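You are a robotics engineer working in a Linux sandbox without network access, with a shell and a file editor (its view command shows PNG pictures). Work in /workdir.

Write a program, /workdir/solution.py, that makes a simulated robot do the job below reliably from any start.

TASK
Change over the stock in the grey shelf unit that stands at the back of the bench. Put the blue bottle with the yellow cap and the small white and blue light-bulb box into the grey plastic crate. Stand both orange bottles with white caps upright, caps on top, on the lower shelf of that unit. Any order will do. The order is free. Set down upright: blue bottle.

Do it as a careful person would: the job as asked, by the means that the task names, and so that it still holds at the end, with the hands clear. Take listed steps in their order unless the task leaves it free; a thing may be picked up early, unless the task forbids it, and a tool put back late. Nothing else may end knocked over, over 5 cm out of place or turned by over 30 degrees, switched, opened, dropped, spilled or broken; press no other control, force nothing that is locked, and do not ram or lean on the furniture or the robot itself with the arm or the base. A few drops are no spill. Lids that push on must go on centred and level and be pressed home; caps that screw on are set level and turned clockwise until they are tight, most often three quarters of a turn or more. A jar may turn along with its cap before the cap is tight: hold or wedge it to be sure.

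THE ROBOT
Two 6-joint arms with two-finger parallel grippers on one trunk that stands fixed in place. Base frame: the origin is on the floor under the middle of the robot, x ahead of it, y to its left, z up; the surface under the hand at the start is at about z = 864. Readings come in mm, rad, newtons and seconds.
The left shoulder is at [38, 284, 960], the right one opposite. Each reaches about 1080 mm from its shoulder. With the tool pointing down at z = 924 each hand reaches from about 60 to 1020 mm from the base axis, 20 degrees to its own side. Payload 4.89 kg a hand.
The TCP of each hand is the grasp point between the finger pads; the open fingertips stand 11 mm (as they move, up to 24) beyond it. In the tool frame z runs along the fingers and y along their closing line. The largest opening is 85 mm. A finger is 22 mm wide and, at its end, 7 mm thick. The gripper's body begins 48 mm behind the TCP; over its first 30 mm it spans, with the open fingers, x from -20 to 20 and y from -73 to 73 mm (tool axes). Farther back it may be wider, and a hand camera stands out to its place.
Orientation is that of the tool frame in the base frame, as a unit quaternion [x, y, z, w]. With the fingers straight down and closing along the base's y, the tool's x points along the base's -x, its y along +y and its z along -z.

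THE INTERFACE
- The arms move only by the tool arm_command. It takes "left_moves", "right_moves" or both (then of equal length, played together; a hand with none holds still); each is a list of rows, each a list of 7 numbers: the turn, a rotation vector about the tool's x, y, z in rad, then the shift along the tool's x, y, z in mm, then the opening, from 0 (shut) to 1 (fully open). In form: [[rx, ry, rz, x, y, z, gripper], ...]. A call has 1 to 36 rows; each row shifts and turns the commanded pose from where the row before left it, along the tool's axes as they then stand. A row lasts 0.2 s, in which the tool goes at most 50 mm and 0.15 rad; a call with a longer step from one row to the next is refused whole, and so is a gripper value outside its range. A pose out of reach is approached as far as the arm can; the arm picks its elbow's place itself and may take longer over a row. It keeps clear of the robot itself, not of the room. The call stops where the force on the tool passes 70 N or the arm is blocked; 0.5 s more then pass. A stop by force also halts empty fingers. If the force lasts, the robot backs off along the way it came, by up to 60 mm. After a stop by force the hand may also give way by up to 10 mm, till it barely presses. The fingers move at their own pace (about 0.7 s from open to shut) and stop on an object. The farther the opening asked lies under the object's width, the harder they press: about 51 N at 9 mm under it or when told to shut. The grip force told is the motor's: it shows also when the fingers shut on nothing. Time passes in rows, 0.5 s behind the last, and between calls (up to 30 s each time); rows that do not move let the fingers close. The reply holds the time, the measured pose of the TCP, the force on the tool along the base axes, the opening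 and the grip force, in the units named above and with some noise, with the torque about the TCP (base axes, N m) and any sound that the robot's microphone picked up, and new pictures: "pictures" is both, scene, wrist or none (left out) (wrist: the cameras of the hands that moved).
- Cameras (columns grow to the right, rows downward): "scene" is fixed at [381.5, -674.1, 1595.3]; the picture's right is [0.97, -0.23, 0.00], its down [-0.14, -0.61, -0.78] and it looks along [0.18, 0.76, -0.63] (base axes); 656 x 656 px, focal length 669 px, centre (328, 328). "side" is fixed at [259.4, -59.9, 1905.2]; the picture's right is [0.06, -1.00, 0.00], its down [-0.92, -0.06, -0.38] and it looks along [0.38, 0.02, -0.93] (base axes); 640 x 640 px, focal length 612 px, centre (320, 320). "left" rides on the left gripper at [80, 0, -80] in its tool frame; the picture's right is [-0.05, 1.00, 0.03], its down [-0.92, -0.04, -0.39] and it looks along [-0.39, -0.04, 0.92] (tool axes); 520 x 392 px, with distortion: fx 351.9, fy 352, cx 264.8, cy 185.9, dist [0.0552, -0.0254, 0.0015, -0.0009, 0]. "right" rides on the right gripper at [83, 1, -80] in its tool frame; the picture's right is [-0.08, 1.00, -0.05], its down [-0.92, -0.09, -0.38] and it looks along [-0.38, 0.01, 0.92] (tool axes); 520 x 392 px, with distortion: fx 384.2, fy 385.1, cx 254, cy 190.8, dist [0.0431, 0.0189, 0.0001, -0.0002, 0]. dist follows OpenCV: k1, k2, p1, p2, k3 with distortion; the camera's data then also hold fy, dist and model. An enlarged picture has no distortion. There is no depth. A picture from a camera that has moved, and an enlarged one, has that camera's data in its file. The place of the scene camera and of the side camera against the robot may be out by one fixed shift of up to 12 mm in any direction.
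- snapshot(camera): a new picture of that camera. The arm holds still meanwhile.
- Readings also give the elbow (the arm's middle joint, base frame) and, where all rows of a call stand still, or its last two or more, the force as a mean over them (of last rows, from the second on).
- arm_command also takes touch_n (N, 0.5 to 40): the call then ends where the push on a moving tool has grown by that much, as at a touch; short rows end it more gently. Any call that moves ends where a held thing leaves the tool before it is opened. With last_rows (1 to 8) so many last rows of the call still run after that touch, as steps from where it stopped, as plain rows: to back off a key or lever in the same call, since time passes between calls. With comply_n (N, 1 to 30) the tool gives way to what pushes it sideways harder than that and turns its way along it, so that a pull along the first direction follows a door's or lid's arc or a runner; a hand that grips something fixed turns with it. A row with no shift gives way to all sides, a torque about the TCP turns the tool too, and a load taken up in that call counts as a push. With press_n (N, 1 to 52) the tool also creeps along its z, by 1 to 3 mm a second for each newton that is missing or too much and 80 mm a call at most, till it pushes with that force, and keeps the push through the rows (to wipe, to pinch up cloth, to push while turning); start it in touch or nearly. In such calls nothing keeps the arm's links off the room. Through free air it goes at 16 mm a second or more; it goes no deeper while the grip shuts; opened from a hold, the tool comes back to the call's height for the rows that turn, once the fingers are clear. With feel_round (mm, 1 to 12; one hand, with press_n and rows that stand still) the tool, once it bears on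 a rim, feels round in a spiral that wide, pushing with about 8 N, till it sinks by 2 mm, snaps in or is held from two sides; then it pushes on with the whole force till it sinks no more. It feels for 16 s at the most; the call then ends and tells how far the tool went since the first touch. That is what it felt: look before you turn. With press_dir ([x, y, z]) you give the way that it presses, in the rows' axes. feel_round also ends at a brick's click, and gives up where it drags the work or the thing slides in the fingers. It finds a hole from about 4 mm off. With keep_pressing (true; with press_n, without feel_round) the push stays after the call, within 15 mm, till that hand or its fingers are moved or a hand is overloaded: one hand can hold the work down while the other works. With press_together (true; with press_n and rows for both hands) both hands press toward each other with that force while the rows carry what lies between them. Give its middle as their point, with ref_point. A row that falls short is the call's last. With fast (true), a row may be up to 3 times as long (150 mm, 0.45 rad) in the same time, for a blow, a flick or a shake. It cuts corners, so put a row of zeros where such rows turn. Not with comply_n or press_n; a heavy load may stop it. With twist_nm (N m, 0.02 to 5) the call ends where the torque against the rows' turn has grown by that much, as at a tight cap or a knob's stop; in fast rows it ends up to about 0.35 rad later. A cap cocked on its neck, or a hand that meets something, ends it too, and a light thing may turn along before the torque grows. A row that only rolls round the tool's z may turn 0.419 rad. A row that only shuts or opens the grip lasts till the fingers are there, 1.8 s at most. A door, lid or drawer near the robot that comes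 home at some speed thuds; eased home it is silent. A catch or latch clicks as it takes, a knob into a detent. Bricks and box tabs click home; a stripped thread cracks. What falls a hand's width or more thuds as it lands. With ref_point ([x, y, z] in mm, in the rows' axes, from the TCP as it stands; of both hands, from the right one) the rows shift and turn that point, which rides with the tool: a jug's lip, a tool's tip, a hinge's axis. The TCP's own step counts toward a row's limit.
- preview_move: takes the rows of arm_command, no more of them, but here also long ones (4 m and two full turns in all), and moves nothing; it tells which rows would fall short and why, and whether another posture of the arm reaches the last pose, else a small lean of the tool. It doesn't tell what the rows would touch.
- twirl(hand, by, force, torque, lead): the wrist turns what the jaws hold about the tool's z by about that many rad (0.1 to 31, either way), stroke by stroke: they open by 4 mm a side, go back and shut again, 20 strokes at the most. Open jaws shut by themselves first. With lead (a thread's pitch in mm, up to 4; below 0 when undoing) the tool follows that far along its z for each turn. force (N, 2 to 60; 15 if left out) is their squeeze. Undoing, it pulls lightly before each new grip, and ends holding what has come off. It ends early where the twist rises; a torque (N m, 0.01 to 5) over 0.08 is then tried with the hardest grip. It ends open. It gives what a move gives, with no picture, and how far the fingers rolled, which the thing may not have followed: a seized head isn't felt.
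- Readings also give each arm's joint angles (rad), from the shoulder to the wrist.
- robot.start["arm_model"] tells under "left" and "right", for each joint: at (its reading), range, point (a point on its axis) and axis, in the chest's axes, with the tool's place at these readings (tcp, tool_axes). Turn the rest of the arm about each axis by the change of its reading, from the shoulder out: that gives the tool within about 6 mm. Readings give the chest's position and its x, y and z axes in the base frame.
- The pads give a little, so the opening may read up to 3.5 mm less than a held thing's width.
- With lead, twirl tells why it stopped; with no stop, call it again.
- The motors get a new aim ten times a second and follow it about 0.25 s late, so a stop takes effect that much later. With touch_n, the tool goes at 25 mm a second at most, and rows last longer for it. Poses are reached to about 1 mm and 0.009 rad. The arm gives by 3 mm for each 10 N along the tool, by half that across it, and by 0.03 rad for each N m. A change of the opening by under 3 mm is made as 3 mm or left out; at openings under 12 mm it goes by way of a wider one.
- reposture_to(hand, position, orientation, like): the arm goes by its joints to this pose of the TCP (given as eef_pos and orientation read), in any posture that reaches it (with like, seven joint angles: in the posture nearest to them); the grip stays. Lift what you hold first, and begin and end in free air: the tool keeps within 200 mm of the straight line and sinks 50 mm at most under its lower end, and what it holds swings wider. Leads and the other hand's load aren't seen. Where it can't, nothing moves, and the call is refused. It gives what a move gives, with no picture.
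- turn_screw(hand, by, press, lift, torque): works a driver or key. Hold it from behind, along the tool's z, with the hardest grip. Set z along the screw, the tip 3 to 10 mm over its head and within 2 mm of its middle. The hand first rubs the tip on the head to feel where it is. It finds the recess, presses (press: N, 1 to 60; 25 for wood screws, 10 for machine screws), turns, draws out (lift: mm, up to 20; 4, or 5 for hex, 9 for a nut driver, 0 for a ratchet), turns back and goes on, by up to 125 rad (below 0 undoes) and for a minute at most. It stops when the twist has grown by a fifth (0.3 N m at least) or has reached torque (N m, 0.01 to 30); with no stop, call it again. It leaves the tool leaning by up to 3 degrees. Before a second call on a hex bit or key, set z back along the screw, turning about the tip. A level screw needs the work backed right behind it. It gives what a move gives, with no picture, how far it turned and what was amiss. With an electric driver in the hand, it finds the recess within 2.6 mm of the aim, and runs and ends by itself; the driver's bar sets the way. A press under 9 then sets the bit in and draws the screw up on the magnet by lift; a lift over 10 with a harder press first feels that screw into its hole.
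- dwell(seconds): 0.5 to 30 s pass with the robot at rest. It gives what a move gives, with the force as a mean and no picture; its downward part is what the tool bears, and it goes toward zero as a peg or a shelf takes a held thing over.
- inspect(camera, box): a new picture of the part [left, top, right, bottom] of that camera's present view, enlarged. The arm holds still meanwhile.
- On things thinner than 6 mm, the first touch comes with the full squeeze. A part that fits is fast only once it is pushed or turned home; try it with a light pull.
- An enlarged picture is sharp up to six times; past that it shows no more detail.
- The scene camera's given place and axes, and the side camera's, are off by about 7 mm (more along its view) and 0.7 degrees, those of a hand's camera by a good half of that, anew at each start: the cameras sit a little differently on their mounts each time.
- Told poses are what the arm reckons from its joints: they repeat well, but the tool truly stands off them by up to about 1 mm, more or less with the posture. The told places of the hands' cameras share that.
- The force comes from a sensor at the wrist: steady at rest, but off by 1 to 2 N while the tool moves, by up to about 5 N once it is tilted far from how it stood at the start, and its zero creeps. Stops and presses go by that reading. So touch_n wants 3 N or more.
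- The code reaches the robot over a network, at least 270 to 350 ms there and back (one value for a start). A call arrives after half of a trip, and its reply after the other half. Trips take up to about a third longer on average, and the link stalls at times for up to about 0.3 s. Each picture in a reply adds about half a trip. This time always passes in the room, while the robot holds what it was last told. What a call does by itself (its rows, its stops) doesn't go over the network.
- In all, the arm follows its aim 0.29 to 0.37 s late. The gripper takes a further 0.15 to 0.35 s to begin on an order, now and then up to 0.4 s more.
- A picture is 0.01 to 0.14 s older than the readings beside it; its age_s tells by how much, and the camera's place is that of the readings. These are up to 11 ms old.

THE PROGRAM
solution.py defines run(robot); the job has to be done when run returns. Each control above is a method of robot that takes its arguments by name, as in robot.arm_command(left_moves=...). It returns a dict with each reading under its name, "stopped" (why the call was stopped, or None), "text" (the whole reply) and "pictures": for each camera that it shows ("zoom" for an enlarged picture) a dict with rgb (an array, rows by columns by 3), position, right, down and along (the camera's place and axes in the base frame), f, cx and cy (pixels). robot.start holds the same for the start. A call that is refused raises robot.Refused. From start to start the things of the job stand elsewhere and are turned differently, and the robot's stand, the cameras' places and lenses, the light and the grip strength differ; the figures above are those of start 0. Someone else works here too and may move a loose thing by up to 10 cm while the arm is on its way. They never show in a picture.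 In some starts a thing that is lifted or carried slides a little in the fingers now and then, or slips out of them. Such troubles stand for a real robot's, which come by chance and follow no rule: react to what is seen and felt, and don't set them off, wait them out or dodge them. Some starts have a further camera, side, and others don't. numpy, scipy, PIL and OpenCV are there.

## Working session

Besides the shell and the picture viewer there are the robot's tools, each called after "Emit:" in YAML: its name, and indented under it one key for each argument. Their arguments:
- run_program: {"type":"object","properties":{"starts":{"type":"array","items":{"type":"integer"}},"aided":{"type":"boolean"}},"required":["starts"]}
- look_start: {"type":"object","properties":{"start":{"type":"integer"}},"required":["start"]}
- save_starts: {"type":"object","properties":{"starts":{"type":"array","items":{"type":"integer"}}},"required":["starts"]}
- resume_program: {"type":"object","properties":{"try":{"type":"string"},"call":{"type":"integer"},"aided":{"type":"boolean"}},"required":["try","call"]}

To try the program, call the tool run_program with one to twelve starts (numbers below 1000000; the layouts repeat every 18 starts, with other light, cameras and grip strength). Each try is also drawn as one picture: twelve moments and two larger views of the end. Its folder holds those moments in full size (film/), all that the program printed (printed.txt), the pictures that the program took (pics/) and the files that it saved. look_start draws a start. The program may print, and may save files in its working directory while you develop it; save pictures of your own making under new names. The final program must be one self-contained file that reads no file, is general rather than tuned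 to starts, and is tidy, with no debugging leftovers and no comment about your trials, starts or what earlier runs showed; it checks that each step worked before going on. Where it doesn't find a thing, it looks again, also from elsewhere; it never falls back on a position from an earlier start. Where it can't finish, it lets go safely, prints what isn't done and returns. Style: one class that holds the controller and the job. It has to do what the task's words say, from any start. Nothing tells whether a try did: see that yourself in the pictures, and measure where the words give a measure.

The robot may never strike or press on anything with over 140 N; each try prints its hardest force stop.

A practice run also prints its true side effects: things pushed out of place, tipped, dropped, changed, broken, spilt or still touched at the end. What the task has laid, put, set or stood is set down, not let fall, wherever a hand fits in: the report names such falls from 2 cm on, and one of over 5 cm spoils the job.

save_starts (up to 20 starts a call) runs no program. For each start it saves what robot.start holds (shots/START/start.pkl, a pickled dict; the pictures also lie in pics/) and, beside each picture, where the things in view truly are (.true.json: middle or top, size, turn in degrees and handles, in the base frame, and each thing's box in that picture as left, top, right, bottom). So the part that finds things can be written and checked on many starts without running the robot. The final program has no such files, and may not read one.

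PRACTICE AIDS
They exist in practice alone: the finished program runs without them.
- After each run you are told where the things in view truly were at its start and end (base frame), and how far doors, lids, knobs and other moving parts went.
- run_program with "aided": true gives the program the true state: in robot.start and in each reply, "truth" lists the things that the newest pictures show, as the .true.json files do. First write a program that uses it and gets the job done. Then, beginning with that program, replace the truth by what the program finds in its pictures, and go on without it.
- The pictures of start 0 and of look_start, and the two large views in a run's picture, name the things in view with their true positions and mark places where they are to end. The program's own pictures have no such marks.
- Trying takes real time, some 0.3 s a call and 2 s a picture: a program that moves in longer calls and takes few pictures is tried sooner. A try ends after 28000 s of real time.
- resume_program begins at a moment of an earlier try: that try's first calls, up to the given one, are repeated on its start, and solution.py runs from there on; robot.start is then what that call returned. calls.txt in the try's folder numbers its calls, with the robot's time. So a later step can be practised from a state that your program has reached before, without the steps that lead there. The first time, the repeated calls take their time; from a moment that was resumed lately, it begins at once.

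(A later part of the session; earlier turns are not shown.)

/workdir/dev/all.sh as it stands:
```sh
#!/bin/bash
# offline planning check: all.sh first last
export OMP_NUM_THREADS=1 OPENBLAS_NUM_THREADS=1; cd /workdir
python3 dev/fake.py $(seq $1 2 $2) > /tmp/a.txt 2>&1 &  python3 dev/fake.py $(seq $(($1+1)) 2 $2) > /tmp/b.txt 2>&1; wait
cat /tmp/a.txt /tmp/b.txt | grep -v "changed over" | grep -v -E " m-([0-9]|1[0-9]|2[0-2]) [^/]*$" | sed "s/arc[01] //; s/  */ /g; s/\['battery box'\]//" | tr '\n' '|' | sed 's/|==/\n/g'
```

```bash
cd /workdir; cat src/f_job.py src/g_tail.py
```

```text
    # ---- Choosing grasps and places ----

    def upright(self, name):
        return self.poses[name][2, 2] > np.cos(10 * DEG)

    def done(self, name):
        if name in self.missing or CRATE not in self.poses:
            return False
        if name in CLEANERS:
            x, y, z = placed(inverse(self.poses[SHELF]), self.poses[name][:3, 3])
            return self.upright(name) and abs(x) < 55 and abs(y) < 285 and abs(z - SHELF_TOP) < 15
        x, y, z = placed(inverse(self.poses[CRATE]), self.middle(name))
        return (name == BULB or self.upright(name)) and abs(x) < 140 and abs(y) < 110 and z < 130

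    def to_do(self):
        """What is not yet in place, in the order of work: the crate is cleared first and the shelf filled last."""
        lying = [name for name in CLEANERS if name in self.poses and not self.upright(name)]
        return [name for name in dict.fromkeys([*lying, BULB, GEL, *CLEANERS]) if not self.done(name)]

    def ways_to_hold(self, hand, name, hold, turn):
        """The states in which the jaws are centred on a hold, turned so far from square to it."""
        pose = self.poses[name]
        if hold.axis is None and self.upright(name):
            headings = np.arange(24) * 15 * DEG
        elif hold.axis is None:
            headings = heading_of(pose[:3, 2]) + np.array([0, np.pi])
        elif abs(pose[2, hold.axis]) < .3:
            headings = heading_of(pose[:3, hold.axis]) + np.array([.5, -.5]) * np.pi + turn
        else:
            headings = []
        pitches = np.array([0, 8, 16, 30, 38, 45, 60, 75, 90, 98, 106]) * DEG
        return unwound(hand, backed(grid(*placed(pose, hold.point)[:, None], headings, pitches), PAD_MIDDLE))

    def grasps(self, hand, name):
        """The grasps that a hand has room for: the best three for each hold and pitch.

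        In a tight place the hand may come a little to one side, and take the box at a slant."""
        others, itself = self.obstacles(hand, [name]), solids_of(self.poses[name], SHAPES[name].blocks)
        skews = grid((0, 8, -8), np.array([0, 14, -14, 24, -24] if name == BULB else [0]) * DEG)
        for hold in SHAPES[name].holds:
            centred = np.vstack([self.ways_to_hold(hand, name, hold, turn) for _, turn in skews])
            asides, turns = np.repeat(skews, len(centred) // len(skews), 0).T
            states = centred + np.pad(asides[:, None] * level(centred[:, 3] + np.pi / 2), ((0, 0), (0, 2)))
            opening = min(hold.width + 30, FULL_OPENING)
            fits = self.room(hand, opening, itself)(states).min(1) > 1.5
            centred, states, asides, turns = (part[fits] for part in (centred, states, asides, turns))
            room = self.room(hand, opening, others)
            stages = states, states + (HOVER + 5) * RISE, backed(states, 40)
            gaps = np.array([room(stage).min(1) for stage in stages])
            free = gaps[:2].min(0) > 2
            merits = hold.merit - abs(asides) / 8 - 65 * turns ** 2
            merits += np.average(comfort(gaps), 0, (3, 2, 1)) + gaps.sum(0) / 500
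            for pitch in np.unique(states[free, 4]):
                alike = np.flatnonzero(free & (states[:, 4] == pitch))
                for best in alike[np.argsort(-merits[alike])[:3]]:
                    yield SimpleNamespace(name=name, hand=hand, hold=hold, opening=opening, merit=merits[best],
                                          state=states[best], centred=centred[best], turn=turns[best],
                                          grip=inverse(tool_pose(centred[best])) @ self.poses[name])

    def places_for(self, name, final):
        """Points where a thing could stand and their merits: where it belongs, or on the bench meanwhile."""
        if not final:
            points = grid(np.arange(-540, -180, 45), np.arange(-600, 250, 45), [0])
            return placed(self.poses[SHELF], points), -25 - norm(points - (-400, -100, 0)) / 100
        if name in CLEANERS:
            points = grid((-25, -5), np.arange(-240, 241, 20), [SHELF_TOP])
            return placed(self.poses[SHELF], points), points[:, 0] / 40
        points = grid(np.arange(-100, 101, 25), np.arange(-70, 71, 35), [CRATE_FLOOR])
        return placed(self.poses[CRATE], points), (abs(points[:, 0]) - 100) / 50

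    def choose_spot(self, grasp, final, near):
        """The best state in which to set down what a grasp holds, with its merit, or None."""
        hand, name = grasp.hand, grasp.name
        ups = np.vstack([grasp.grip[:3, :3].T, -grasp.grip[:3, :3].T]) if name == BULB else grasp.grip[None, :3, 2]
        up = ups[np.argmax(ups @ tool_pose(near)[2, :3])]
        lean = 18 * DEG if name == BULB else 0  # from this the box falls back on its foot
        pitch = np.clip(near[4], pitch_for(up) - lean, pitch_for(up) + lean)
        points, merits = self.places_for(name, final)
        for other, pose in self.poses.items():
            if other != name and not (final and other in (SHELF, CRATE)):
                distance = distance_to(solids_of(pose, SHAPES[other].blocks), points + 30 * UP)
                merits -= np.maximum(160 - distance, 0) / (6 if other in self.to_do() else 25)
        turns = grid([0], [0], [0], np.arange(24) * 15 * DEG, [pitch])
        corners = placed(tool_pose(turns) @ grasp.grip, SHAPES[name].corners)
        turns[:, :3] = -np.c_[corners[..., :2].mean(1), corners[..., 2].min(1)]
        states = unwound(hand, (np.pad(points, ((0, 0), (0, 2)))[:, None] + turns).reshape(-1, 5))
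        merits = np.repeat(merits, len(turns)) - apart(states, near) / 200 + (apart(states, near) < 12)
        reachable = arm_at(hand, states).spare > 10
        states, merits = states[reachable], merits[reachable]

        solids = self.obstacles(hand, [name])
        centres, radii = placed(grasp.grip, SHAPES[name].balls[:, :3]), SHAPES[name].balls[:, 3]
        raised = centres + up * np.maximum(0, 30 - (centres @ up - radii + turns[0, 2]))[:, None]
        gaps = (distance_to(solids, placed(tool_pose(states), raised)) - radii).min(1)
        room = self.room(hand, grasp.opening, solids)
        for height in (0, HOVER + 5):
            open_still = gaps > 4
            gaps[open_still] = np.minimum(gaps[open_still], room(states[open_still] + height * RISE).min(1))
        if not np.any(gaps > 4):
            return None
        merits = np.where(gaps > 4, merits + comfort(gaps), -np.inf)
        return SimpleNamespace(state=states[merits.argmax()], merit=merits.max())

    def lift_path(self, grasp):
        """The way up from a grasp to where the load hangs free.

        A lying bottle is first raised about its foot, which bears half its weight; if the hand is
        close to a wall, the foot rises a little too."""
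        path, highest = grasp.state[None], HOVER + 1
        axis = self.poses[grasp.name][:3, 2]
        solids = self.obstacles(grasp.hand, [grasp.name])
        if grasp.hold.axis is None:
            highest += 250 * (1 - axis[2])
        if grasp.hold.axis is None and axis[2] < .3:
            room = self.room(grasp.hand, grasp.hold.width, solids)
            closing = level(grasp.state[3] + np.pi / 2)
            steps = np.arange(41)[:, None]
            angles = steps * 1.5 * DEG * np.sign(np.cross(axis, UP) @ closing)
            heel = self.poses[grasp.name][:3, 3] - 20 * UP
            places = placed(make_pose(heel, angles * closing), grasp.state[:3] - heel)
            for rise in (steps / 5, np.minimum(5 * steps, 20), np.minimum(9 * steps, 36)):
                arc = np.c_[places + rise * UP, grasp.state[3:] + angles * (0, 1)]
                arc = arc[:leading(room(arc).min(1) > np.minimum(steps[:, 0], 20))]
                if len(arc) > len(path) + 5:
                    path = arc
        ends = path[-1] + grid((0, -4, 4), (0, -4, 4), np.arange(HOVER, highest, 6), [0], [0])
        gaps = self.room(grasp.hand, grasp.hold.width, solids, grasp)(ends).min(1)
        return np.vstack([path, between(path[-1], ends[np.minimum(gaps, HOVER - 2).argmax()], 3)])

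    def ways_are_free(self, grasp, spot):
        """Whether the empty hand can get to a grasp, and the laden hand from there to a spot."""
        hand, lift = grasp.hand, self.lift_path(grasp)
        solids = self.obstacles(hand, [grasp.name])
        empty = self.room(hand, grasp.opening, self.obstacles(hand))
        shut, laden = (self.room(hand, grasp.hold.width, solids, load) for load in (None, grasp))
        return (shut(lift).min() > -2 and laden(lift[-1:]).min() > -10
                and self.route(empty, self.state(hand), grasp.state) is not None
                and self.route(laden, lift[-1], spot.state + HOVER * RISE) is not None)

    def plan(self, name):
        """The best grasp on a thing, judged with the set-down that follows it, or None."""
        grasps = sorted((grasp for hand in HANDS for grasp in self.grasps(hand, name)), key=lambda g: -g.merit)
        for final in (True, False):
            options = list(islice(((grasp, spot) for grasp in grasps
                                   if (spot := self.choose_spot(grasp, final, grasp.state))), 24))
            for grasp, spot in sorted(options, key=lambda pair: -pair[0].merit - pair[1].merit)[:4]:
                if self.ways_are_free(grasp, spot):
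                    grasp.merit += spot.merit
                    return grasp
        return None

    def next_grasp(self):
        """The first thing to do that is easy; failing that the easiest, or else a neighbour that is in the way."""
        waiting = [name for name in self.to_do() if name not in self.missing]
        neighbours = [name for name in STOCK if self.done(name)
                      and any(norm(self.middle(name) - self.middle(other)) < 170 for other in waiting)]
        for names in (waiting, neighbours):
            plans = []
            for grasp in filter(None, map(self.plan, names)):
                if grasp.merit > -22:
                    return grasp
                plans.append(grasp)
            if plans:
                return max(plans, key=lambda grasp: grasp.merit)
        return None

    # ---- Picking and placing ----

    def check_grip(self):
        """Makes sure that the load is in the hand. Slack jaws are tightened before it is given up for lost."""
        hand, name = self.load.hand, self.load.name
        for _ in range(4):
            width, force = self.reading[hand + "_grip_width"], self.reading[hand + "_grip_force"]
            if width > self.load.hold.width / 4 and force > 2:
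                return
            self.set_jaws(hand, max(self.openings[hand] - 3.3, 0))
        self.unload()
        self.missing.add(name)
        raise RuntimeError(f"the {name} is not in the hand")

    def unload(self):
        """Notes that the load now rests on whatever is under it."""
        name, self.load = self.load.name, None
        self.poses[name] = self.settled(name, self.poses[name][None])[0]

    def pick(self, grasp):
        """Closes in on a thing, looking afresh at each step, then grips and lifts it."""
        hand, name = grasp.hand, grasp.name
        for distance in (130, 50, 0):
            station = backed(grasp.state, distance)
            room = self.room(hand, grasp.opening, self.obstacles(hand, [name]))(station[None]).min()
            if distance and room < distance / 8:
                continue
            if room < -2:
                raise RuntimeError(f"there is no room to take the {name}")
            if self.openings[hand] != grasp.opening:
                self.set_jaws(hand, grasp.opening)
            self.move(hand, station, **({} if distance else {"touch_n": 10}))
            self.observe(self.look([hand, *self.fixed_cameras]))
            shifts = self.ways_to_hold(hand, name, grasp.hold, grasp.turn) - grasp.centred
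            sizes = norm(shifts * (1, 1, 1, 70, 250))
            if name in self.missing or sizes.min(initial=np.inf) > 10:
                raise RuntimeError(f"the {name} is not where it was")
            shift = shifts[sizes.argmin()]
            grasp.state, grasp.centred = grasp.state + shift, grasp.centred + shift
        self.move(hand, grasp.state, touch_n=10)
        for opening in (grasp.hold.width + 6, grasp.hold.squeeze):
            self.set_jaws(hand, opening)
        grasp.grip = inverse(tool_pose(grasp.centred)) @ self.poses[name]
        path = self.lift_path(grasp)
        self.load = grasp
        self.check_grip()
        self.follow(hand, path, 8)
        self.check_grip()

    def carry(self, final):
        """Brings the load to just over a free spot, seeing on the way how it sits in the hand."""
        hand = self.load.hand
        target = self.state(hand)
        for _ in range(8):
            self.check_grip()
            self.observe(self.look(self.cameras))
            spot = self.choose_spot(self.load, final, target)
            if spot is None:
                raise RuntimeError(f"there is no place for the {self.load.name} as it is held")
            target = spot.state
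            to_go = apart(self.state(hand), target + HOVER * RISE)
            if to_go < 12:
                return
            self.move(hand, target + HOVER * RISE, stop_short=170 if to_go > 260 else 0)
        raise RuntimeError(f"the {self.load.name} does not come to rest in the hand")

    def set_down(self, depth=HOVER + 20):
        """Lowers the load until its support takes the weight."""
        hand = self.load.hand
        lowest = self.state(hand) - depth * RISE
        hanging = self.weigh(hand)
        for _ in range(4):
            touched = self.follow(hand, np.linspace(self.state(hand), lowest, 10), 1.5, touch_n=3)
            self.check_grip()
            if not touched:
                break
            if any(hanging - self.weigh(hand, sink=1) > 2 for _ in range(3)):
                return
        raise RuntimeError(f"the {self.load.name} met no support")

    def wipe_off(self, grasp):
        """A short stroke down and back with slack jaws, which frees a cap that clings to a pad."""
        room = self.room(grasp.hand, self.openings[grasp.hand], self.obstacles(grasp.hand, [grasp.name]))
        depths = np.arange(9)[:, None]
        depth = depths[room(self.state(grasp.hand) - depths * RISE).min(1) > 1].max(initial=0)
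        for sink in (depth, -depth):
            self.weigh(grasp.hand, sink)

    def let_go(self):
        """Opens the jaws by degrees. If the thing is then seen against one finger, they centre on it and retry."""
        grasp = self.load
        hand, name, width = grasp.hand, grasp.name, self.reading[grasp.hand + "_grip_width"]
        self.unload()
        for _ in range(3):
            self.set_jaws(hand, width + 9)
            if grasp.hold.axis is None:
                self.wipe_off(grasp)
            self.set_jaws(hand, grasp.opening)
            self.locate(name, self.look([hand, *self.fixed_cameras]), trust=.3)
            aside = placed(inverse(self.tool(hand)) @ self.poses[name] - grasp.grip, grasp.hold.point * UP)[1]
            if name in self.missing or not 8 < abs(aside) < 30:
                return
            self.move(hand, self.state(hand) + np.r_[aside * self.tool(hand)[:3, 1], 0, 0], touch_n=10)

    def withdraw(self, hand):
        """Draws an empty hand back along its fingers as far as is free, then on to where it has room."""
        room, state = self.present_room(hand), self.state(hand)
        line = between(state, backed(state, 120), 5)
        gaps = room(line).min(1)
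        line = line[:leading(gaps > np.minimum(np.maximum.accumulate(gaps) - 2, 20))]
        stopped = self.follow(hand, np.vstack([line, self.way_out(room, line[-1], 30)]))
        if stopped:
            raise RuntimeError(stopped)

    # ---- The job ----

    def look_round(self, hand, sights):
        """Views from a hand of each (point, turn from the arm's line to it, pitch, distance)."""
        views = []
        for target, turn, pitch, distance in sights:
            heading = heading_of(target - arm_at(hand, self.state(hand)).corners[0]) + turn * DEG
            state = self.viewpoint(hand, target, heading, pitch * DEG, distance)
            if state is not None and self.attempt(self.move, hand, state):
                views += self.look([hand])
        self.stand_aside(hand)
        return views

    def tour(self):
        """Views from both hands of the shelf and of the bench before it."""
        sights = [((-450, -430, 80), 0, 90, 550), ((-380, 0, 60), -40, 90, 480), ((-380, 0, 60), 40, 105, 480),
                  ((0, -130, 150), 0, 45, 500), ((0, 130, 150), 0, 45, 500)]
        sights = [(placed(self.poses[SHELF], np.array(point)), *view) for point, *view in sights]
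        return [view for hand in HANDS for view in self.look_round(hand, sights)]

    def survey(self):
        """Finds the shelf unit and everything round it, and learns how the cameras really sit."""
        for hand in HANDS:
            self.stand_aside(hand)
        views = self.look(self.cameras)
        self.locate(SHELF, views, trust=0)
        for turn, hand in product((-30, 60), HANDS):
            if SHELF in self.missing and self.attempt(self.move, hand, self.state(hand) + (0, 0, 0, turn * DEG, 0)):
                views += self.look([hand])
                self.locate(SHELF, views, trust=0)
        if SHELF in self.missing:
            raise RuntimeError("the shelf unit is nowhere to be seen")
        views += self.tour() + self.look(self.fixed_cameras)
        self.calibrate(views)
        self.attempt(self.take_stock)
        if CRATE in self.missing:
            raise RuntimeError("the crate is nowhere to be seen")

    def take_stock(self):
        """Looks at everything, and looks for what is missing: first where it last was, then everywhere."""
        views = self.look(self.cameras)
        self.observe(views)
        for name in (*STOCK, CRATE):
            if name in self.missing and name in self.poses:
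                place = self.middle(name)
                views += self.look_round(HANDS[int(place[1] < 0)], [(place, -30, 45, 450), (place, 30, 75, 450)])
                self.observe(views)
        if self.missing - {BATTERIES}:
            self.observe(self.tour() + self.look(self.fixed_cameras))

    def transfer(self, grasp):
        """Takes a thing to its place; failing that, to a free spot on the bench, or else straight down."""
        self.attempt(self.pick, grasp)
        landed = any(self.load and self.attempt(self.carry, final) and self.attempt(self.set_down)
                     for final in (True, True, False))
        if self.load and not landed:
            self.attempt(self.set_down, 400)
        if self.load:
            self.let_go()
        self.withdraw(grasp.hand)
        if landed:
            self.observe(self.look([grasp.hand, *self.fixed_cameras]))

    def attempt(self, step, *arguments):
        """Runs a step and tells whether it worked."""
        try:
            step(*arguments)
        except (RuntimeError, self.robot.Refused) as trouble:
            print(f"{step.__name__}: {trouble}")
            return False
        return True

    def run(self):
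        patience = 18 if self.attempt(self.survey) else 0
        while patience > 0 and self.to_do():
            grasp = self.next_grasp()
            patience -= 1 if grasp else 5
            if grasp:
                if not self.attempt(self.transfer, grasp):
                    self.attempt(self.withdraw, grasp.hand)
                self.attempt(self.stand_aside, grasp.hand)
            self.attempt(self.take_stock)
        print("Not done: " + ", ".join(self.to_do()) if self.to_do() else "The stock is changed over.")


def run(robot):
    Changeover(robot).run()
```

```bash
cd /workdir; time dev/all.sh 0 17
```

```text
== 0 | cpu 13 robot 248
 2 | first r z150 [ 2 38] m-21 t0 e50/4/50 -> [-30 38] [ -5 -240 68] e120/4/80| light- l z85 [-35 45] m-25 t0 -> [75 45] [100 70 10]| second r z215 [28 90] m-26 [-4 7 0 0] t0 arc60 e134/3/63 -> [0 0] [ -5 -40 68]| cpu 23 robot 258
 4 | cpu 17 robot 229
 6 | blue b l z184 [ 0 16] m-11 t0 L533/3/34 -> [-45 16] [-100 -35 10]| cpu 22 robot 237
 8 | light- r z85 [-43 30] m-27 [5 6 0 0] t-14 e50/3/30 -> [105 30] [-75 -35 10]| cpu 14 robot 241
 10 | light- l z85 [-14 38] m-18 [-2 -8 0 0] t0 e50/4/41 -> [-15 38] [50 0 10]| cpu 15 robot 236
 12 | cpu 12 robot 218
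 14 | cpu 11 robot 241
 16 | light- l z85 [-11 38] m-11 [-2 -8 0 0] t0 e50/4/50 -> [-60 38] [-75 0 10]| blue b l z184 [15 16] m-11 t0 L844/11/0 -> [105 16] [100 0 10]| cpu 14 robot 255
 1 | cpu 11 robot 249
 3 | cpu 11 robot 248
 5 | second l z215 [145 90] m-17 [-5 -7 0 0] t0 arc39 L831/13/0 -> [0 0] [ -5 -200 68]| cpu 14 robot 258
 7 | light- l z85 [36 38] m-11 [-5 6 0 0] t0 e50/4/50 -> [30 38] [-75 35 10]| first l z215 [-30 0] m-10 t0 L846/11/0 -> [-30 0] [-25 -20 68]| cpu 15 robot 242
 9 | light- l z85 [-21 45] m-15 [-3 -7 0 0] t0 e50/4/50 -> [ 0 45] [75 35 10]| cpu 11 robot 259
 11 | blue b l z184 [ 0 16] m-23 t0 -> [15 16] [100 70 10]| cpu 27 robot 231
 13 | cpu 19 robot 241
 15 | cpu 14 robot 235
 17 | cpu 12 robot 239|
real	2m21.569s
user	4m29.348s
sys	0m2.292s
```

Emit:
run_program:
  starts: [912,913,914,915,916,917,918,919,920,921,922,923]

```text
start 912: the program ran to its end; ended at 404 s after 232 calls; force stops 0; side effects: none; picture: runs/039_start912/film.png
truly, at the start (base frame, mm): bathroom cleaner bottle middle [451.0, 716.0, 899.0], turned -73.0 degrees; lower display shelf top [643.0, 992.0, 934.0], turned -43.0 degrees; boxed bulb middle [765.0, 866.0, 992.0], turned 180.0 degrees; tote top [436.0, 766.0, 876.0], turned 17.0 degrees; toilet gel bottle middle [705.0, 1017.0, 1028.0], turned -57.0 degrees; bathroom cleaner bottle middle [603.0, 402.0, 977.0], turned -40.0 degrees; bathroom cleaner cap middle [603.0, 402.0, 1079.0], turned -40.0 degrees
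truly, at the end (base frame, mm): bathroom cleaner bottle middle [511.0, 1080.0, 1047.0], turned -56.0 degrees; lower display shelf top [643.0, 992.0, 934.0], turned -43.0 degrees; boxed bulb middle [506.0, 788.0, 934.0]; tote top [436.0, 767.0, 876.0], turned 17.0 degrees; toilet gel bottle middle [329.0, 769.0, 970.0], turned -102.0 degrees; bathroom cleaner bottle middle [802.0, 839.0, 1047.0], turned 16.0 degrees; toilet gel cap middle [329.0, 769.0, 1071.0], turned -102.0 degrees; bathroom cleaner cap middle [802.0, 839.0, 1149.0], turned 16.0 degrees
truly, parts that move: print key slides from 0 (shut) to 2 (open) mm: -0 at the start, -0 to -0 on the way, -0 at the end; left bench drawer slides from 0 (shut) to 330 (open) mm: 0 at the start, 0 to 0 on the way, 0 at the end; labeller roll lid turns from 0 (shut) to 105 (open) degrees: -0 at the start, -0 to -0 on the way, -0 at the end; clear key slides from 0 (shut) to 2 (open) mm: -0 at the start, -0 to -0 on the way, -0 at the end
The stock is changed over.

start 913: the program ran to its end; ended at 435 s after 235 calls; force stops 0; side effects: none; picture: runs/039_start913/film.png
truly, at the start (base frame, mm): bathroom cleaner bottle middle [513.0, 71.0, 895.0], turned 126.0 degrees; lower display shelf top [968.0, 94.0, 930.0], turned -88.0 degrees; boxed bulb middle [967.0, 13.0, 987.0], turned 79.0 degrees; tote top [543.0, 29.0, 872.0], turned -144.0 degrees; toilet gel bottle middle [919.0, 172.0, 1024.0], turned 7.0 degrees; bathroom cleaner bottle middle [641.0, -397.0, 973.0], turned 94.0 degrees; bathroom cleaner cap middle [641.0, -397.0, 1074.0], turned 94.0 degrees; grey tote middle [543.0, 29.0, 915.0], turned -144.0 degrees; bathroom cleaner cap middle [431.0, 11.0, 895.0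], turned 126.0 degrees; battery box middle [510.0, -480.0, 880.0], turned -88.0 degrees; print key middle [819.0, -362.0, 962.0], slid to -0.0 (shut 0.0, open 2.0); toilet gel cap middle [919.0, 172.0, 1125.0], turned 7.0 degrees; clear key middle [821.0, -417.0, 962.0], slid to -0.0 (shut 0.0, open 2.0)
truly, at the end (base frame, mm): bathroom cleaner bottle middle [941.0, 210.0, 1043.0], turned -113.0 degrees; lower display shelf top [968.0, 94.0, 930.0], turned -88.0 degrees; boxed bulb middle [441.0, -5.0, 929.0]; tote top [544.0, 29.0, 872.0], turned -144.0 degrees; toilet gel bottle middle [644.0, 18.0, 966.0], turned 38.0 degrees; bathroom cleaner bottle middle [951.0, -146.0, 1043.0], turned -34.0 degrees; battery box middle [510.0, -480.0, 880.0], turned -88.0 degrees
truly, parts that move: print key slides from 0 (shut) to 2 (open) mm: -0 at the start, -0 to -0 on the way, -0 at the end; clear key slides from 0 (shut) to 2 (open) mm: -0 at the start, -0 to -0 on the way, -0 at the end; labeller roll lid turns from 0 (shut) to 105 (open) degrees: -0 at the start, -0 to -0 on the way, -0 at the end; left bench drawer slides from 0 (shut) to 330 (open) mm: 0 at the start, 0 to 0 on the way, 0 at the end
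The stock is changed over.

start 914: the program ran to its end; ended at 488 s after 246 calls; force stops 0; side effects: none; picture: runs/039_start914/film.png
truly, at the start (base frame, mm): bathroom cleaner bottle middle [446.0, 175.0, 898.0], turned 172.0 degrees; lower display shelf top [967.0, 122.0, 934.0], turned -90.0 degrees; boxed bulb middle [968.0, -110.0, 991.0], turned -138.0 degrees; tote top [498.0, 168.0, 876.0], turned -98.0 degrees; toilet gel bottle middle [955.0, 122.0, 1028.0], turned 3.0 degrees; bathroom cleaner bottle middle [645.0, -144.0, 977.0], turned 151.0 degrees; bathroom cleaner cap middle [645.0, -144.0, 1078.0], turned 151.0 degrees; grey tote middle [498.0, 168.0, 919.0], turned -98.0 degrees; battery box middle [484.0, -268.0, 884.0], turned -90.0 degrees; bathroom cleaner cap middle [432.0, 75.0, 898.0], turned 172.0 degrees
truly, at the end (base frame, mm): bathroom cleaner bottle middle [944.0, 317.0, 1047.0], turned -97.0 degrees; lower display shelf top [967.0, 122.0, 934.0], turned -90.0 degrees; boxed bulb middle [487.0, 96.0, 933.0]; tote top [498.0, 168.0, 876.0], turned -98.0 degrees; toilet gel bottle middle [546.0, 262.0, 970.0], turned -12.0 degrees; bathroom cleaner bottle middle [939.0, -56.0, 1047.0], turned 154.0 degrees; kitchen scale middle [680.0, -735.0, 873.0], turned -90.0 degrees; clear key middle [797.0, -381.0, 966.0], slid to -0.0 (shut 0.0, open 2.0)
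truly, parts that move: kitchen scale tare button slides from 0 (shut) to 2 (open) mm: -0 at the start, -0 to -0 on the way, -0 at the end; print key slides from 0 (shut) to 2 (open) mm: -0 at the start, -0 to -0 on the way, -0 at the end; clear key slides from 0 (shut) to 2 (open) mm: -0 at the start, -0 to -0 on the way, -0 at the end; labeller roll lid turns from 0 (shut) to 105 (open) degrees: -0 at the start, -0 to -0 on the way, -0 at the end; left bench drawer slides from 0 (shut) to 330 (open) mm: 0 at the start, 0 to 0 on the way, 0 at the end; order carton front flap turns from -90 (shut) to 60 (open) degrees: 6 at the start, 6 to 6 on the way, 6 at the end
The stock is changed over.

start 915: the program ran to its end; ended at 422 s after 235 calls; force stops 0; side effects: none; picture: runs/039_start915/film.png
truly, at the start (base frame, mm): bathroom cleaner bottle middle [594.0, 69.0, 898.0], turned -136.0 degrees; boxed bulb middle [930.0, -27.0, 991.0], turned -52.0 degrees; tote top [632.0, 105.0, 876.0], turned -46.0 degrees; toilet gel bottle middle [936.0, 165.0, 1028.0], turned 126.0 degrees; bathroom cleaner bottle middle [481.0, -286.0, 977.0], turned -169.0 degrees; bathroom cleaner cap middle [481.0, -286.0, 1078.0], turned -169.0 degrees
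truly, at the end (base frame, mm): bathroom cleaner bottle middle [911.0, -245.0, 1047.0], turned -103.0 degrees; lower display shelf top [950.0, -27.0, 934.0], turned -96.0 degrees; boxed bulb middle [683.0, 50.0, 933.0]; tote top [632.0, 105.0, 876.0], turned -46.0 degrees; toilet gel bottle middle [538.0, 151.0, 970.0], turned 50.0 degrees; bathroom cleaner bottle middle [934.0, 56.0, 1047.0], turned -154.0 degrees
truly, parts that move: print key slides from 0 (shut) to 2 (open) mm: -0 at the start, -0 to -0 on the way, -0 at the end; clear key slides from 0 (shut) to 2 (open) mm: -0 at the start, -0 to -0 on the way, -0 at the end; labeller roll lid turns from 0 (shut) to 105 (open) degrees: -0 at the start, -0 to -0 on the way, -0 at the end; left bench drawer slides from 0 (shut) to 330 (open) mm: 0 at the start, 0 to 0 on the way, 0 at the end
The stock is changed over.

start 916: the program ran to its end; ended at 458 s after 240 calls; force stops 0; side effects: none; picture: runs/039_start916/film.png
truly, at the start (base frame, mm): bathroom cleaner bottle middle [465.0, 316.0, 889.0], turned 60.0 degrees; lower display shelf top [851.0, 225.0, 924.0], turned -87.0 degrees; boxed bulb middle [896.0, 90.0, 982.0], turned -101.0 degrees; tote top [439.0, 271.0, 866.0], turned 150.0 degrees; toilet gel bottle middle [855.0, 226.0, 1018.0], turned 145.0 degrees; bathroom cleaner bottle middle [533.0, -411.0, 967.0], turned -137.0 degrees; toilet gel cap middle [855.0, 226.0, 1119.0], turned 145.0 degrees; grey tote middle [439.0, 271.0, 909.0], turned 150.0 degrees; bathroom cleaner cap middle [377.0, 367.0, 889.0], turned 60.0 degrees; bathroom cleaner cap middle [533.0, -411.0, 1069.0], turned -137.0 degrees
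truly, at the end (base frame, mm): bathroom cleaner bottle middle [816.0, 441.0, 1037.0], turned -85.0 degrees; lower display shelf top [851.0, 225.0, 924.0], turned -87.0 degrees; boxed bulb middle [505.0, 235.0, 924.0]; tote top [439.0, 271.0, 866.0], turned 150.0 degrees; toilet gel bottle middle [369.0, 351.0, 960.0], turned -125.0 degrees; bathroom cleaner bottle middle [857.0, 25.0, 1037.0], turned -92.0 degrees; toilet gel cap middle [369.0, 351.0, 1061.0], turned -125.0 degrees; bathroom cleaner cap middle [816.0, 441.0, 1139.0], turned -84.0 degrees; grey tote middle [439.0, 271.0, 909.0], turned 150.0 degrees
truly, parts that move: kitchen scale tare button slides from 0 (shut) to 2 (open) mm: -0 at the start, -0 to -0 on the way, -0 at the end; print key slides from 0 (shut) to 2 (open) mm: -0 at the start, -0 to -0 on the way, -0 at the end; clear key slides from 0 (shut) to 2 (open) mm: -0 at the start, -0 to -0 on the way, -0 at the end; labeller roll lid turns from 0 (shut) to 105 (open) degrees: -0 at the start, -0 to -0 on the way, -0 at the end; left bench drawer slides from 0 (shut) to 330 (open) mm: 0 at the start, 0 to 0 on the way, 0 at the end
The stock is changed over.

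start 917: the program ran to its end; ended at 421 s after 236 calls; force stops 0; side effects: none; picture: runs/039_start917/film.png
truly, at the start (base frame, mm): bathroom cleaner bottle middle [527.0, -35.0, 899.0], turned -65.0 degrees; lower display shelf top [946.0, 47.0, 935.0], turned -90.0 degrees; boxed bulb middle [904.0, -1.0, 992.0], turned -117.0 degrees; tote top [506.0, 12.0, 877.0], turned 25.0 degrees; toilet gel bottle middle [928.0, 174.0, 1029.0], turned -143.0 degrees; bathroom cleaner bottle middle [464.0, -275.0, 978.0], turned -99.0 degrees; bathroom cleaner cap middle [464.0, -275.0, 1079.0], turned -99.0 degrees; grey tote middle [506.0, 12.0, 920.0], turned 25.0 degrees; bathroom cleaner cap middle [620.0, 7.0, 899.0], turned -65.0 degrees; battery box middle [417.0, -387.0, 885.0], turned -90.0 degrees; toilet gel cap middle [928.0, 174.0, 1129.0], turned -143.0 degrees
truly, at the end (base frame, mm): bathroom cleaner bottle middle [915.0, -190.0, 1048.0], turned -130.0 degrees; lower display shelf top [946.0, 47.0, 935.0], turned -90.0 degrees; boxed bulb middle [587.0, 13.0, 934.0]; tote top [506.0, 12.0, 877.0], turned 25.0 degrees; toilet gel bottle middle [415.0, -27.0, 971.0], turned 112.0 degrees; bathroom cleaner bottle middle [943.0, 27.0, 1048.0], turned -151.0 degrees; hand soap box middle [726.0, 799.0, 1350.0], turned -87.0 degrees; clear key middle [784.0, -459.0, 966.0], slid to -0.0 (shut 0.0, open 2.0); white basket middle [766.0, 864.0, 1360.0], turned -91.0 degrees; print key middle [784.0, -404.0, 966.0], slid to -0.0 (shut 0.0, open 2.0); battery box middle [417.0, -387.0, 885.0], turned -90.0 degrees; price labeller middle [833.0, -494.0, 972.0], turned -90.0 degrees; kitchen scale middle [672.0, -815.0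, 874.0], turned -90.0 degrees
truly, parts that move: clear key slides from 0 (shut) to 2 (open) mm: -0 at the start, -0 to -0 on the way, -0 at the end; print key slides from 0 (shut) to 2 (open) mm: -0 at the start, -0 to -0 on the way, -0 at the end; labeller roll lid turns from 0 (shut) to 105 (open) degrees: -0 at the start, -0 to -0 on the way, -0 at the end; left bench drawer slides from 0 (shut) to 330 (open) mm: 0 at the start, 0 to 0 on the way, 0 at the end; order carton front flap turns from -90 (shut) to 60 (open) degrees: 6 at the start, 6 to 6 on the way, 6 at the end; order carton left flap turns from -90 (shut) to 60 (open) degrees: 7 at the start, 7 to 7 on the way, 7 at the end; kitchen scale tare button slides from 0 (shut) to 2 (open) mm: -0 at the start, -0 to -0 on the way, -0 at the end
The stock is changed over.

start 918: the program ran to its end; ended at 425 s after 235 calls; force stops 0; side effects: none; picture: runs/039_start918/film.png
truly, at the start (base frame, mm): bathroom cleaner bottle middle [502.0, 36.0, 899.0], turned -74.0 degrees; lower display shelf top [864.0, 125.0, 934.0], turned -87.0 degrees; boxed bulb middle [843.0, -43.0, 992.0], turned -17.0 degrees; tote top [487.0, 86.0, 876.0], turned 16.0 degrees; toilet gel bottle middle [886.0, 128.0, 1028.0], turned 151.0 degrees; bathroom cleaner bottle middle [479.0, -321.0, 977.0], turned -89.0 degrees; bathroom cleaner cap middle [479.0, -321.0, 1079.0], turned -89.0 degrees; print key middle [718.0, -332.0, 966.0], slid to -0.0 (shut 0.0, open 2.0); clear key middle [721.0, -387.0, 966.0], slid to -0.0 (shut 0.0, open 2.0); grey tote middle [487.0, 86.0, 919.0], turned 16.0 degrees; battery box middle [362.0, -328.0, 884.0], turned -87.0 degrees; labeller roll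 lid middle [806.0, -358.0, 970.0], turned to -0.0 degrees (shut 0.0, open 105.0); bathroom cleaner cap middle [599.0, 64.0, 899.0], turned -74.0 degrees; price labeller middle [771.0, -420.0, 972.0], turned -87.0 degrees
truly, at the end (base frame, mm): bathroom cleaner bottle middle [828.0, 330.0, 1047.0], turned -103.0 degrees; lower display shelf top [864.0, 125.0, 934.0], turned -87.0 degrees; boxed bulb middle [570.0, 72.0, 934.0]; tote top [487.0, 86.0, 876.0], turned 16.0 degrees; toilet gel bottle middle [384.0, 91.0, 970.0], turned 121.0 degrees; bathroom cleaner bottle middle [862.0, 64.0, 1047.0], turned -150.0 degrees; clear key middle [721.0, -387.0, 966.0], slid to -0.0 (shut 0.0, open 2.0); price labeller middle [771.0, -420.0, 972.0], turned -87.0 degrees; white basket middle [652.0, 934.0, 1359.0], turned -88.0 degrees; print key middle [718.0, -332.0, 966.0], slid to -0.0 (shut 0.0, open 2.0); labeller roll lid middle [806.0, -358.0, 970.0], turned to -0.0 degrees (shut 0.0, open 105.0)
truly, parts that move: print key slides from 0 (shut) to 2 (open) mm: -0 at the start, -0 to -0 on the way, -0 at the end; clear key slides from 0 (shut) to 2 (open) mm: -0 at the start, -0 to -0 on the way, -0 at the end; labeller roll lid turns from 0 (shut) to 105 (open) degrees: -0 at the start, -0 to -0 on the way, -0 at the end; kitchen scale tare button slides from 0 (shut) to 2 (open) mm: -0 at the start, -0 to -0 on the way, -0 at the end; left bench drawer slides from 0 (shut) to 330 (open) mm: 0 at the start, 0 to 0 on the way, 0 at the end
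The stock is changed over.

start 919: the program ran to its end; ended at 489 s after 265 calls; force stops 0; side effects: none; picture: runs/039_start919/film.png
truly, at the start (base frame, mm): bathroom cleaner bottle middle [501.0, 247.0, 889.0], turned -131.0 degrees; lower display shelf top [973.0, 130.0, 925.0], turned -86.0 degrees; boxed bulb middle [938.0, 21.0, 982.0], turned 108.0 degrees; tote top [535.0, 260.0, 867.0], turned -48.0 degrees; toilet gel bottle middle [958.0, 130.0, 1019.0], turned -18.0 degrees; bathroom cleaner bottle middle [594.0, 25.0, 968.0], turned 24.0 degrees; bathroom cleaner cap middle [594.0, 25.0, 1069.0], turned 24.0 degrees; battery box middle [517.0, -225.0, 875.0], turned -86.0 degrees; grey tote middle [535.0, 260.0, 910.0], turned -48.0 degrees; bathroom cleaner cap middle [577.0, 180.0, 889.0], turned -131.0 degrees; print key middle [840.0, -331.0, 956.0], slid to -0.0 (shut 0.0, open 2.0); clear key middle [844.0, -386.0, 956.0], slid to -0.0 (shut 0.0, open 2.0)
truly, at the end (base frame, mm): bathroom cleaner bottle middle [932.0, 326.0, 1038.0], turned -91.0 degrees; lower display shelf top [973.0, 130.0, 925.0], turned -86.0 degrees; boxed bulb middle [612.0, 228.0, 924.0]; tote top [534.0, 260.0, 867.0], turned -48.0 degrees; toilet gel bottle middle [432.0, 269.0, 961.0], turned -33.0 degrees; bathroom cleaner bottle middle [975.0, 9.0, 1038.0], turned 9.0 degrees; hand soap box middle [740.0, 861.0, 1340.0], turned -134.0 degrees; toilet gel cap middle [432.0, 269.0, 1062.0], turned -33.0 degrees
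truly, parts that move: print key slides from 0 (shut) to 2 (open) mm: -0 at the start, -0 to -0 on the way, -0 at the end; clear key slides from 0 (shut) to 2 (open) mm: -0 at the start, -0 to -0 on the way, -0 at the end; labeller roll lid turns from 0 (shut) to 105 (open) degrees: -0 at the start, -0 to -0 on the way, -0 at the end; left bench drawer slides from 0 (shut) to 330 (open) mm: 0 at the start, 0 to 0 on the way, 0 at the end; order carton front flap turns from -90 (shut) to 60 (open) degrees: 6 at the start, 6 to 6 on the way, 6 at the end
pick: the second orange bottle is not in the hand
The stock is changed over.

start 920: the program ran to its end; ended at 443 s after 233 calls; force stops 0; side effects: none; picture: runs/039_start920/film.png
truly, at the start (base frame, mm): bathroom cleaner bottle middle [635.0, -30.0, 896.0], turned -62.0 degrees; lower display shelf top [939.0, 34.0, 932.0], turned -92.0 degrees; boxed bulb middle [905.0, -59.0, 989.0], turned -125.0 degrees; tote top [610.0, 16.0, 874.0], turned 28.0 degrees; toilet gel bottle middle [1004.0, 225.0, 1026.0], turned 90.0 degrees; bathroom cleaner bottle middle [337.0, -9.0, 975.0], turned 2.0 degrees; bathroom cleaner cap middle [337.0, -9.0, 1076.0], turned 2.0 degrees; battery box middle [447.0, -269.0, 882.0], turned -92.0 degrees; print key middle [756.0, -409.0, 963.0], slid to -0.0 (shut 0.0, open 2.0); grey tote middle [610.0, 16.0, 917.0], turned 28.0 degrees; clear key middle [754.0, -464.0, 963.0], slid to -0.0 (shut 0.0, open 2.0); bathroom cleaner cap middle [724.0, 18.0, 896.0], turned -62.0 degrees; labeller roll lid middle [841.0, -442.0, 967.0], turned to -0.0 degrees (shut 0.0, open 105.0)
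truly, at the end (base frame, mm): bathroom cleaner bottle middle [935.0, -3.0, 1045.0], turned -92.0 degrees; lower display shelf top [939.0, 34.0, 932.0], turned -92.0 degrees; boxed bulb middle [665.0, 125.0, 931.0]; tote top [610.0, 16.0, 874.0], turned 28.0 degrees; toilet gel bottle middle [561.0, -53.0, 968.0], turned 45.0 degrees; bathroom cleaner bottle middle [923.0, -205.0, 1045.0], turned -31.0 degrees; clear key middle [754.0, -464.0, 963.0], slid to -0.0 (shut 0.0, open 2.0); print key middle [756.0, -409.0, 963.0], slid to -0.0 (shut 0.0, open 2.0); price labeller middle [801.0, -501.0, 969.0], turned -92.0 degrees; labeller roll lid middle [841.0, -442.0, 967.0], turned to -0.0 degrees (shut 0.0, open 105.0); kitchen scale middle [577.0, -859.0, 871.0], turned -102.0 degrees
truly, parts that move: print key slides from 0 (shut) to 2 (open) mm: -0 at the start, -0 to -0 on the way, -0 at the end; clear key slides from 0 (shut) to 2 (open) mm: -0 at the start, -0 to -0 on the way, -0 at the end; labeller roll lid turns from 0 (shut) to 105 (open) degrees: -0 at the start, -0 to -0 on the way, -0 at the end; left bench drawer slides from 0 (shut) to 330 (open) mm: 0 at the start, 0 to 0 on the way, 0 at the end; order carton front flap turns from -90 (shut) to 60 (open) degrees: 6 at the start, 6 to 6 on the way, 6 at the end; order carton back flap turns from -90 (shut) to 60 (open) degrees: 4 at the start, 4 to 4 on the way, 4 at the end; order carton left flap turns from -90 (shut) to 60 (open) degrees: 7 at the start, 7 to 7 on the way, 7 at the end
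The stock is changed over.

start 921: the program ran to its end; ended at 435 s after 237 calls; force stops 0; side effects: none; picture: runs/039_start921/film.png
truly, at the start (base frame, mm): bathroom cleaner bottle middle [642.0, 39.0, 888.0], turned -79.0 degrees; lower display shelf top [926.0, -39.0, 924.0], turned -93.0 degrees; boxed bulb middle [967.0, -26.0, 981.0], turned -81.0 degrees; tote top [631.0, 90.0, 865.0], turned 11.0 degrees; toilet gel bottle middle [889.0, 197.0, 1017.0], turned 131.0 degrees; bathroom cleaner bottle middle [405.0, -485.0, 966.0], turned 49.0 degrees; bathroom cleaner cap middle [405.0, -485.0, 1068.0], turned 49.0 degrees; grey tote middle [631.0, 90.0, 908.0], turned 11.0 degrees; toilet gel cap middle [889.0, 197.0, 1118.0], turned 131.0 degrees; bathroom cleaner cap middle [741.0, 59.0, 888.0], turned -79.0 degrees
truly, at the end (base frame, mm): bathroom cleaner bottle middle [894.0, -219.0, 1037.0], turned -98.0 degrees; lower display shelf top [926.0, -39.0, 924.0], turned -93.0 degrees; boxed bulb middle [704.0, 105.0, 923.0]; tote top [631.0, 90.0, 866.0], turned 11.0 degrees; toilet gel bottle middle [541.0, 36.0, 959.0], turned 101.0 degrees; bathroom cleaner bottle middle [919.0, -21.0, 1037.0], turned 27.0 degrees; hand soap box middle [724.0, 722.0, 1338.0], turned -87.0 degrees; white basket middle [764.0, 786.0, 1348.0], turned -91.0 degrees
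truly, parts that move: print key slides from 0 (shut) to 2 (open) mm: -0 at the start, -0 to -0 on the way, -0 at the end; clear key slides from 0 (shut) to 2 (open) mm: -0 at the start, -0 to -0 on the way, -0 at the end; labeller roll lid turns from 0 (shut) to 105 (open) degrees: -0 at the start, -0 to -0 on the way, -0 at the end; left bench drawer slides from 0 (shut) to 330 (open) mm: 0 at the start, 0 to 0 on the way, 0 at the end
The stock is changed over.

start 922: the program ran to its end; ended at 444 s after 233 calls; force stops 0; side effects: none; picture: runs/039_start922/film.png
truly, at the start (base frame, mm): bathroom cleaner bottle middle [615.0, 238.0, 900.0], turned -69.0 degrees; lower display shelf top [907.0, 240.0, 936.0], turned -84.0 degrees; boxed bulb middle [918.0, 129.0, 993.0], turned -129.0 degrees; tote top [597.0, 287.0, 878.0], turned 21.0 degrees; toilet gel bottle middle [878.0, 479.0, 1030.0], turned -167.0 degrees; bathroom cleaner bottle middle [517.0, -222.0, 979.0], turned -115.0 degrees; bathroom cleaner cap middle [517.0, -222.0, 1080.0], turned -115.0 degrees; battery box middle [431.0, -245.0, 886.0], turned -84.0 degrees; grey tote middle [597.0, 287.0, 921.0], turned 21.0 degrees; print key middle [791.0, -226.0, 967.0], slid to -0.0 (shut 0.0, open 2.0); bathroom cleaner cap middle [710.0, 274.0, 900.0], turned -69.0 degrees
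truly, at the end (base frame, mm): bathroom cleaner bottle middle [877.0, 293.0, 1049.0], turned -82.0 degrees; lower display shelf top [907.0, 240.0, 936.0], turned -84.0 degrees; boxed bulb middle [666.0, 312.0, 935.0]; tote top [597.0, 287.0, 878.0], turned 21.0 degrees; toilet gel bottle middle [520.0, 218.0, 972.0], turned 152.0 degrees; bathroom cleaner bottle middle [922.0, 40.0, 1049.0], turned -100.0 degrees; toilet gel cap middle [520.0, 218.0, 1073.0], turned 153.0 degrees
truly, parts that move: print key slides from 0 (shut) to 2 (open) mm: -0 at the start, -0 to -0 on the way, -0 at the end; clear key slides from 0 (shut) to 2 (open) mm: -0 at the start, -0 to -0 on the way, -0 at the end; labeller roll lid turns from 0 (shut) to 105 (open) degrees: -0 at the start, -0 to -0 on the way, -0 at the end; left bench drawer slides from 0 (shut) to 330 (open) mm: 0 at the start, 0 to 0 on the way, 0 at the end
The stock is changed over.

start 923: the program ran to its end; ended at 581 s after 324 calls; force stops 0; side effects: none; picture: runs/039_start923/film.png
truly, at the start (base frame, mm): bathroom cleaner bottle middle [506.0, 184.0, 903.0], turned 55.0 degrees; lower display shelf top [907.0, 122.0, 938.0], turned -88.0 degrees; boxed bulb middle [887.0, 118.0, 995.0], turned -62.0 degrees; tote top [476.0, 142.0, 880.0], turned 145.0 degrees; toilet gel bottle middle [946.0, 274.0, 1032.0], turned 177.0 degrees; bathroom cleaner bottle middle [342.0, -541.0, 981.0], turned -121.0 degrees; bathroom cleaner cap middle [342.0, -541.0, 1082.0], turned -121.0 degrees; bathroom cleaner cap middle [422.0, 242.0, 903.0], turned 55.0 degrees; print key middle [753.0, -332.0, 970.0], slid to -0.0 (shut 0.0, open 2.0); grey tote middle [476.0, 142.0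, 923.0], turned 145.0 degrees; clear key middle [755.0, -387.0, 970.0], slid to -0.0 (shut 0.0, open 2.0); battery box middle [444.0, -504.0, 888.0], turned -88.0 degrees; labeller roll lid middle [841.0, -360.0, 974.0], turned to -0.0 degrees (shut 0.0, open 105.0); price labeller middle [804.0, -421.0, 975.0], turned -88.0 degrees
truly, at the end (base frame, mm): bathroom cleaner bottle middle [902.0, 161.0, 1051.0], turned -169.0 degrees; lower display shelf top [907.0, 122.0, 938.0], turned -88.0 degrees; boxed bulb middle [556.0, 127.0, 937.0]; tote top [476.0, 142.0, 880.0], turned 145.0 degrees; toilet gel bottle middle [373.0, 169.0, 974.0], turned 64.0 degrees; bathroom cleaner bottle middle [906.0, -39.0, 1051.0], turned 178.0 degrees; hand soap box middle [686.0, 871.0, 1353.0], turned -122.0 degrees; hand soap box middle [673.0, 934.0, 1353.0], turned -88.0 degrees; battery box middle [444.0, -504.0, 888.0], turned -88.0 degrees; white basket middle [709.0, 935.0, 1363.0], turned -89.0 degrees; clear key middle [755.0, -387.0, 970.0], slid to -0.0 (shut 0.0, open 2.0); kitchen scale middle [650.0, -745.0, 877.0], turned -88.0 degrees; price labeller middle [804.0, -421.0, 975.0], turned -88.0 degrees; print key middle [753.0, -332.0, 970.0], slid to -0.0 (shut 0.0, open 2.0)
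truly, parts that move: print key slides from 0 (shut) to 2 (open) mm: -0 at the start, -0 to -0 on the way, -0 at the end; clear key slides from 0 (shut) to 2 (open) mm: -0 at the start, -0 to -0 on the way, -0 at the end; labeller roll lid turns from 0 (shut) to 105 (open) degrees: -0 at the start, -0 to -0 on the way, -0 at the end; kitchen scale tare button slides from 0 (shut) to 2 (open) mm: -0 at the start, -0 to -0 on the way, -0 at the end; left bench drawer slides from 0 (shut) to 330 (open) mm: 0 at the start, 0 to 0 on the way, 0 at the end; right bench drawer slides from 0 (shut) to 330 (open) mm: 0 at the start, 0 to 0 on the way, 0 at the end
carry: there is no place for the second orange bottle as it is held
carry: there is no place for the second orange bottle as it is held
carry: stopped in row 7 (right hand): the held thing left the tool; the commanded pose is now the measured one
carry: the second orange bottle is not in the hand
The stock is changed over.
```

```bash
cd /workdir; cp solution.py old/final_v3.py; rm -rf old/src_v3; cp -r src old/src_v3; cat /tmp/m.py; ls runs/039_start923; sed -n 175,300p runs/039_start923/calls.txt | cut -c1-170
```

```text
import sys,glob,json,cv2,numpy as np
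run=sys.argv[1];calls=[int(a) for a in sys.argv[2:]]
ins=[int(l.split()[0]) for l in open(f'/workdir/runs/{run}/calls.txt') if 'inspect' in l]
fs=sorted(glob.glob(f'/workdir/runs/{run}/pics/*_zoom.png'))
print(len(ins),len(fs))
ims=[]
for c in calls:
    f=fs[ins.index(c)];im=cv2.imread(f);s=420/max(im.shape);im=cv2.resize(im,None,fx=s,fy=s,interpolation=cv2.INTER_AREA)
    o=np.zeros((420,420,3),np.uint8);o[:im.shape[0],:im.shape[1]]=np.uint8(255*(im/255)**.8);cv2.putText(o,str(c),(5,20),0,.7,(0,255,255),2);ims.append(o)
while len(ims)%4: ims.append(0*ims[0])
cv2.imwrite('/workdir/pics/see.png',np.vstack([np.hstack(ims[i:i+4]) for i in range(0,len(ims),4)]))
calls.txt
film
film.png
pics
printed.txt
solution.py
175 345.4 s inspect
176 346.0 s inspect
177 346.6 s inspect
178 347.2 s inspect
179 349.9 s arm_command
180 352.7 s arm_command
181 354.7 s arm_command
182 357.2 s arm_command
183 359.3 s arm_command
184 361.3 s arm_command
185 363.6 s arm_command
186 363.9 s inspect
187 364.5 s inspect
188 365.1 s inspect
189 368.7 s arm_command
190 369.1 s inspect
191 369.6 s inspect
192 370.3 s inspect
193 375.8 s arm_command
194 376.2 s inspect
195 376.8 s inspect
196 377.3 s inspect
197 378.0 s inspect
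198 382.5 s arm_command
199 385.1 s arm_command
200 385.5 s inspect
201 386.0 s inspect
202 386.7 s inspect
203 389.1 s arm_command
204 389.4 s inspect
205 390.0 s inspect
206 390.6 s inspect
207 394.3 s arm_command
208 394.7 s inspect
209 395.2 s inspect
210 395.9 s inspect
211 397.6 s arm_command
212 399.9 s arm_command
213 402.5 s arm_command
214 404.1 s arm_command
215 404.5 s inspect
216 405.1 s inspect
217 405.6 s inspect
218 406.2 s inspect
219 412.5 s arm_command
220 417.7 s arm_command
221 418.1 s inspect
222 418.6 s inspect
223 419.2 s inspect
224 419.7 s inspect
225 423.7 s arm_command
226 424.1 s inspect
227 424.7 s inspect
228 425.2 s inspect
229 425.8 s inspect
230 428.4 s arm_command
231 431.6 s arm_command
232 433.6 s arm_command
233 437.1 s arm_command
234 439.1 s arm_command
235 439.4 s inspect
236 439.9 s inspect
237 440.6 s inspect
238 443.7 s arm_command
239 444.0 s inspect
240 444.6 s inspect
241 445.2 s inspect
242 451.7 s arm_command
243 452.0 s inspect
244 452.6 s inspect
245 453.2 s inspect
246 453.8 s inspect
247 458.3 s arm_command
248 463.6 s arm_command
249 468.3 s arm_command
250 468.6 s inspect
251 469.1 s inspect
252 469.7 s inspect
253 473.3 s arm_command
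254 473.6 s inspect
255 474.1 s inspect
256 474.8 s inspect
257 476.5 s arm_command
258 478.7 s arm_command
259 481.0 s arm_command
260 482.6 s arm_command
261 483.0 s inspect
262 483.6 s inspect
263 484.2 s inspect
264 484.8 s inspect
265 488.9 s arm_command
266 490.5 s arm_command
267 492.1 s arm_command
268 493.7 s arm_command
269 495.4 s arm_command
270 497.4 s arm_command
271 501.9 s arm_command
272 505.9 s arm_command
273 506.3 s inspect
274 506.9 s inspect
275 507.5 s inspect
276 508.0 s inspect
277 513.6 s arm_command
278 517.0 s arm_command
279 517.4 s inspect
280 517.9 s inspect
281 518.5 s inspect
282 521.3 s arm_command
283 521.6 s inspect
284 522.2 s inspect
285 522.8 s inspect
286 526.3 s arm_command
287 526.7 s inspect
288 527.2 s inspect
289 527.8 s inspect
290 529.6 s arm_command
291 531.8 s arm_command
292 533.8 s arm_command
293 535.4 s arm_command
294 535.8 s inspect
295 536.4 s inspect
296 537.0 s inspect
297 537.5 s inspect
298 544.4 s arm_command
299 544.8 s inspect
300 545.4 s inspect
```

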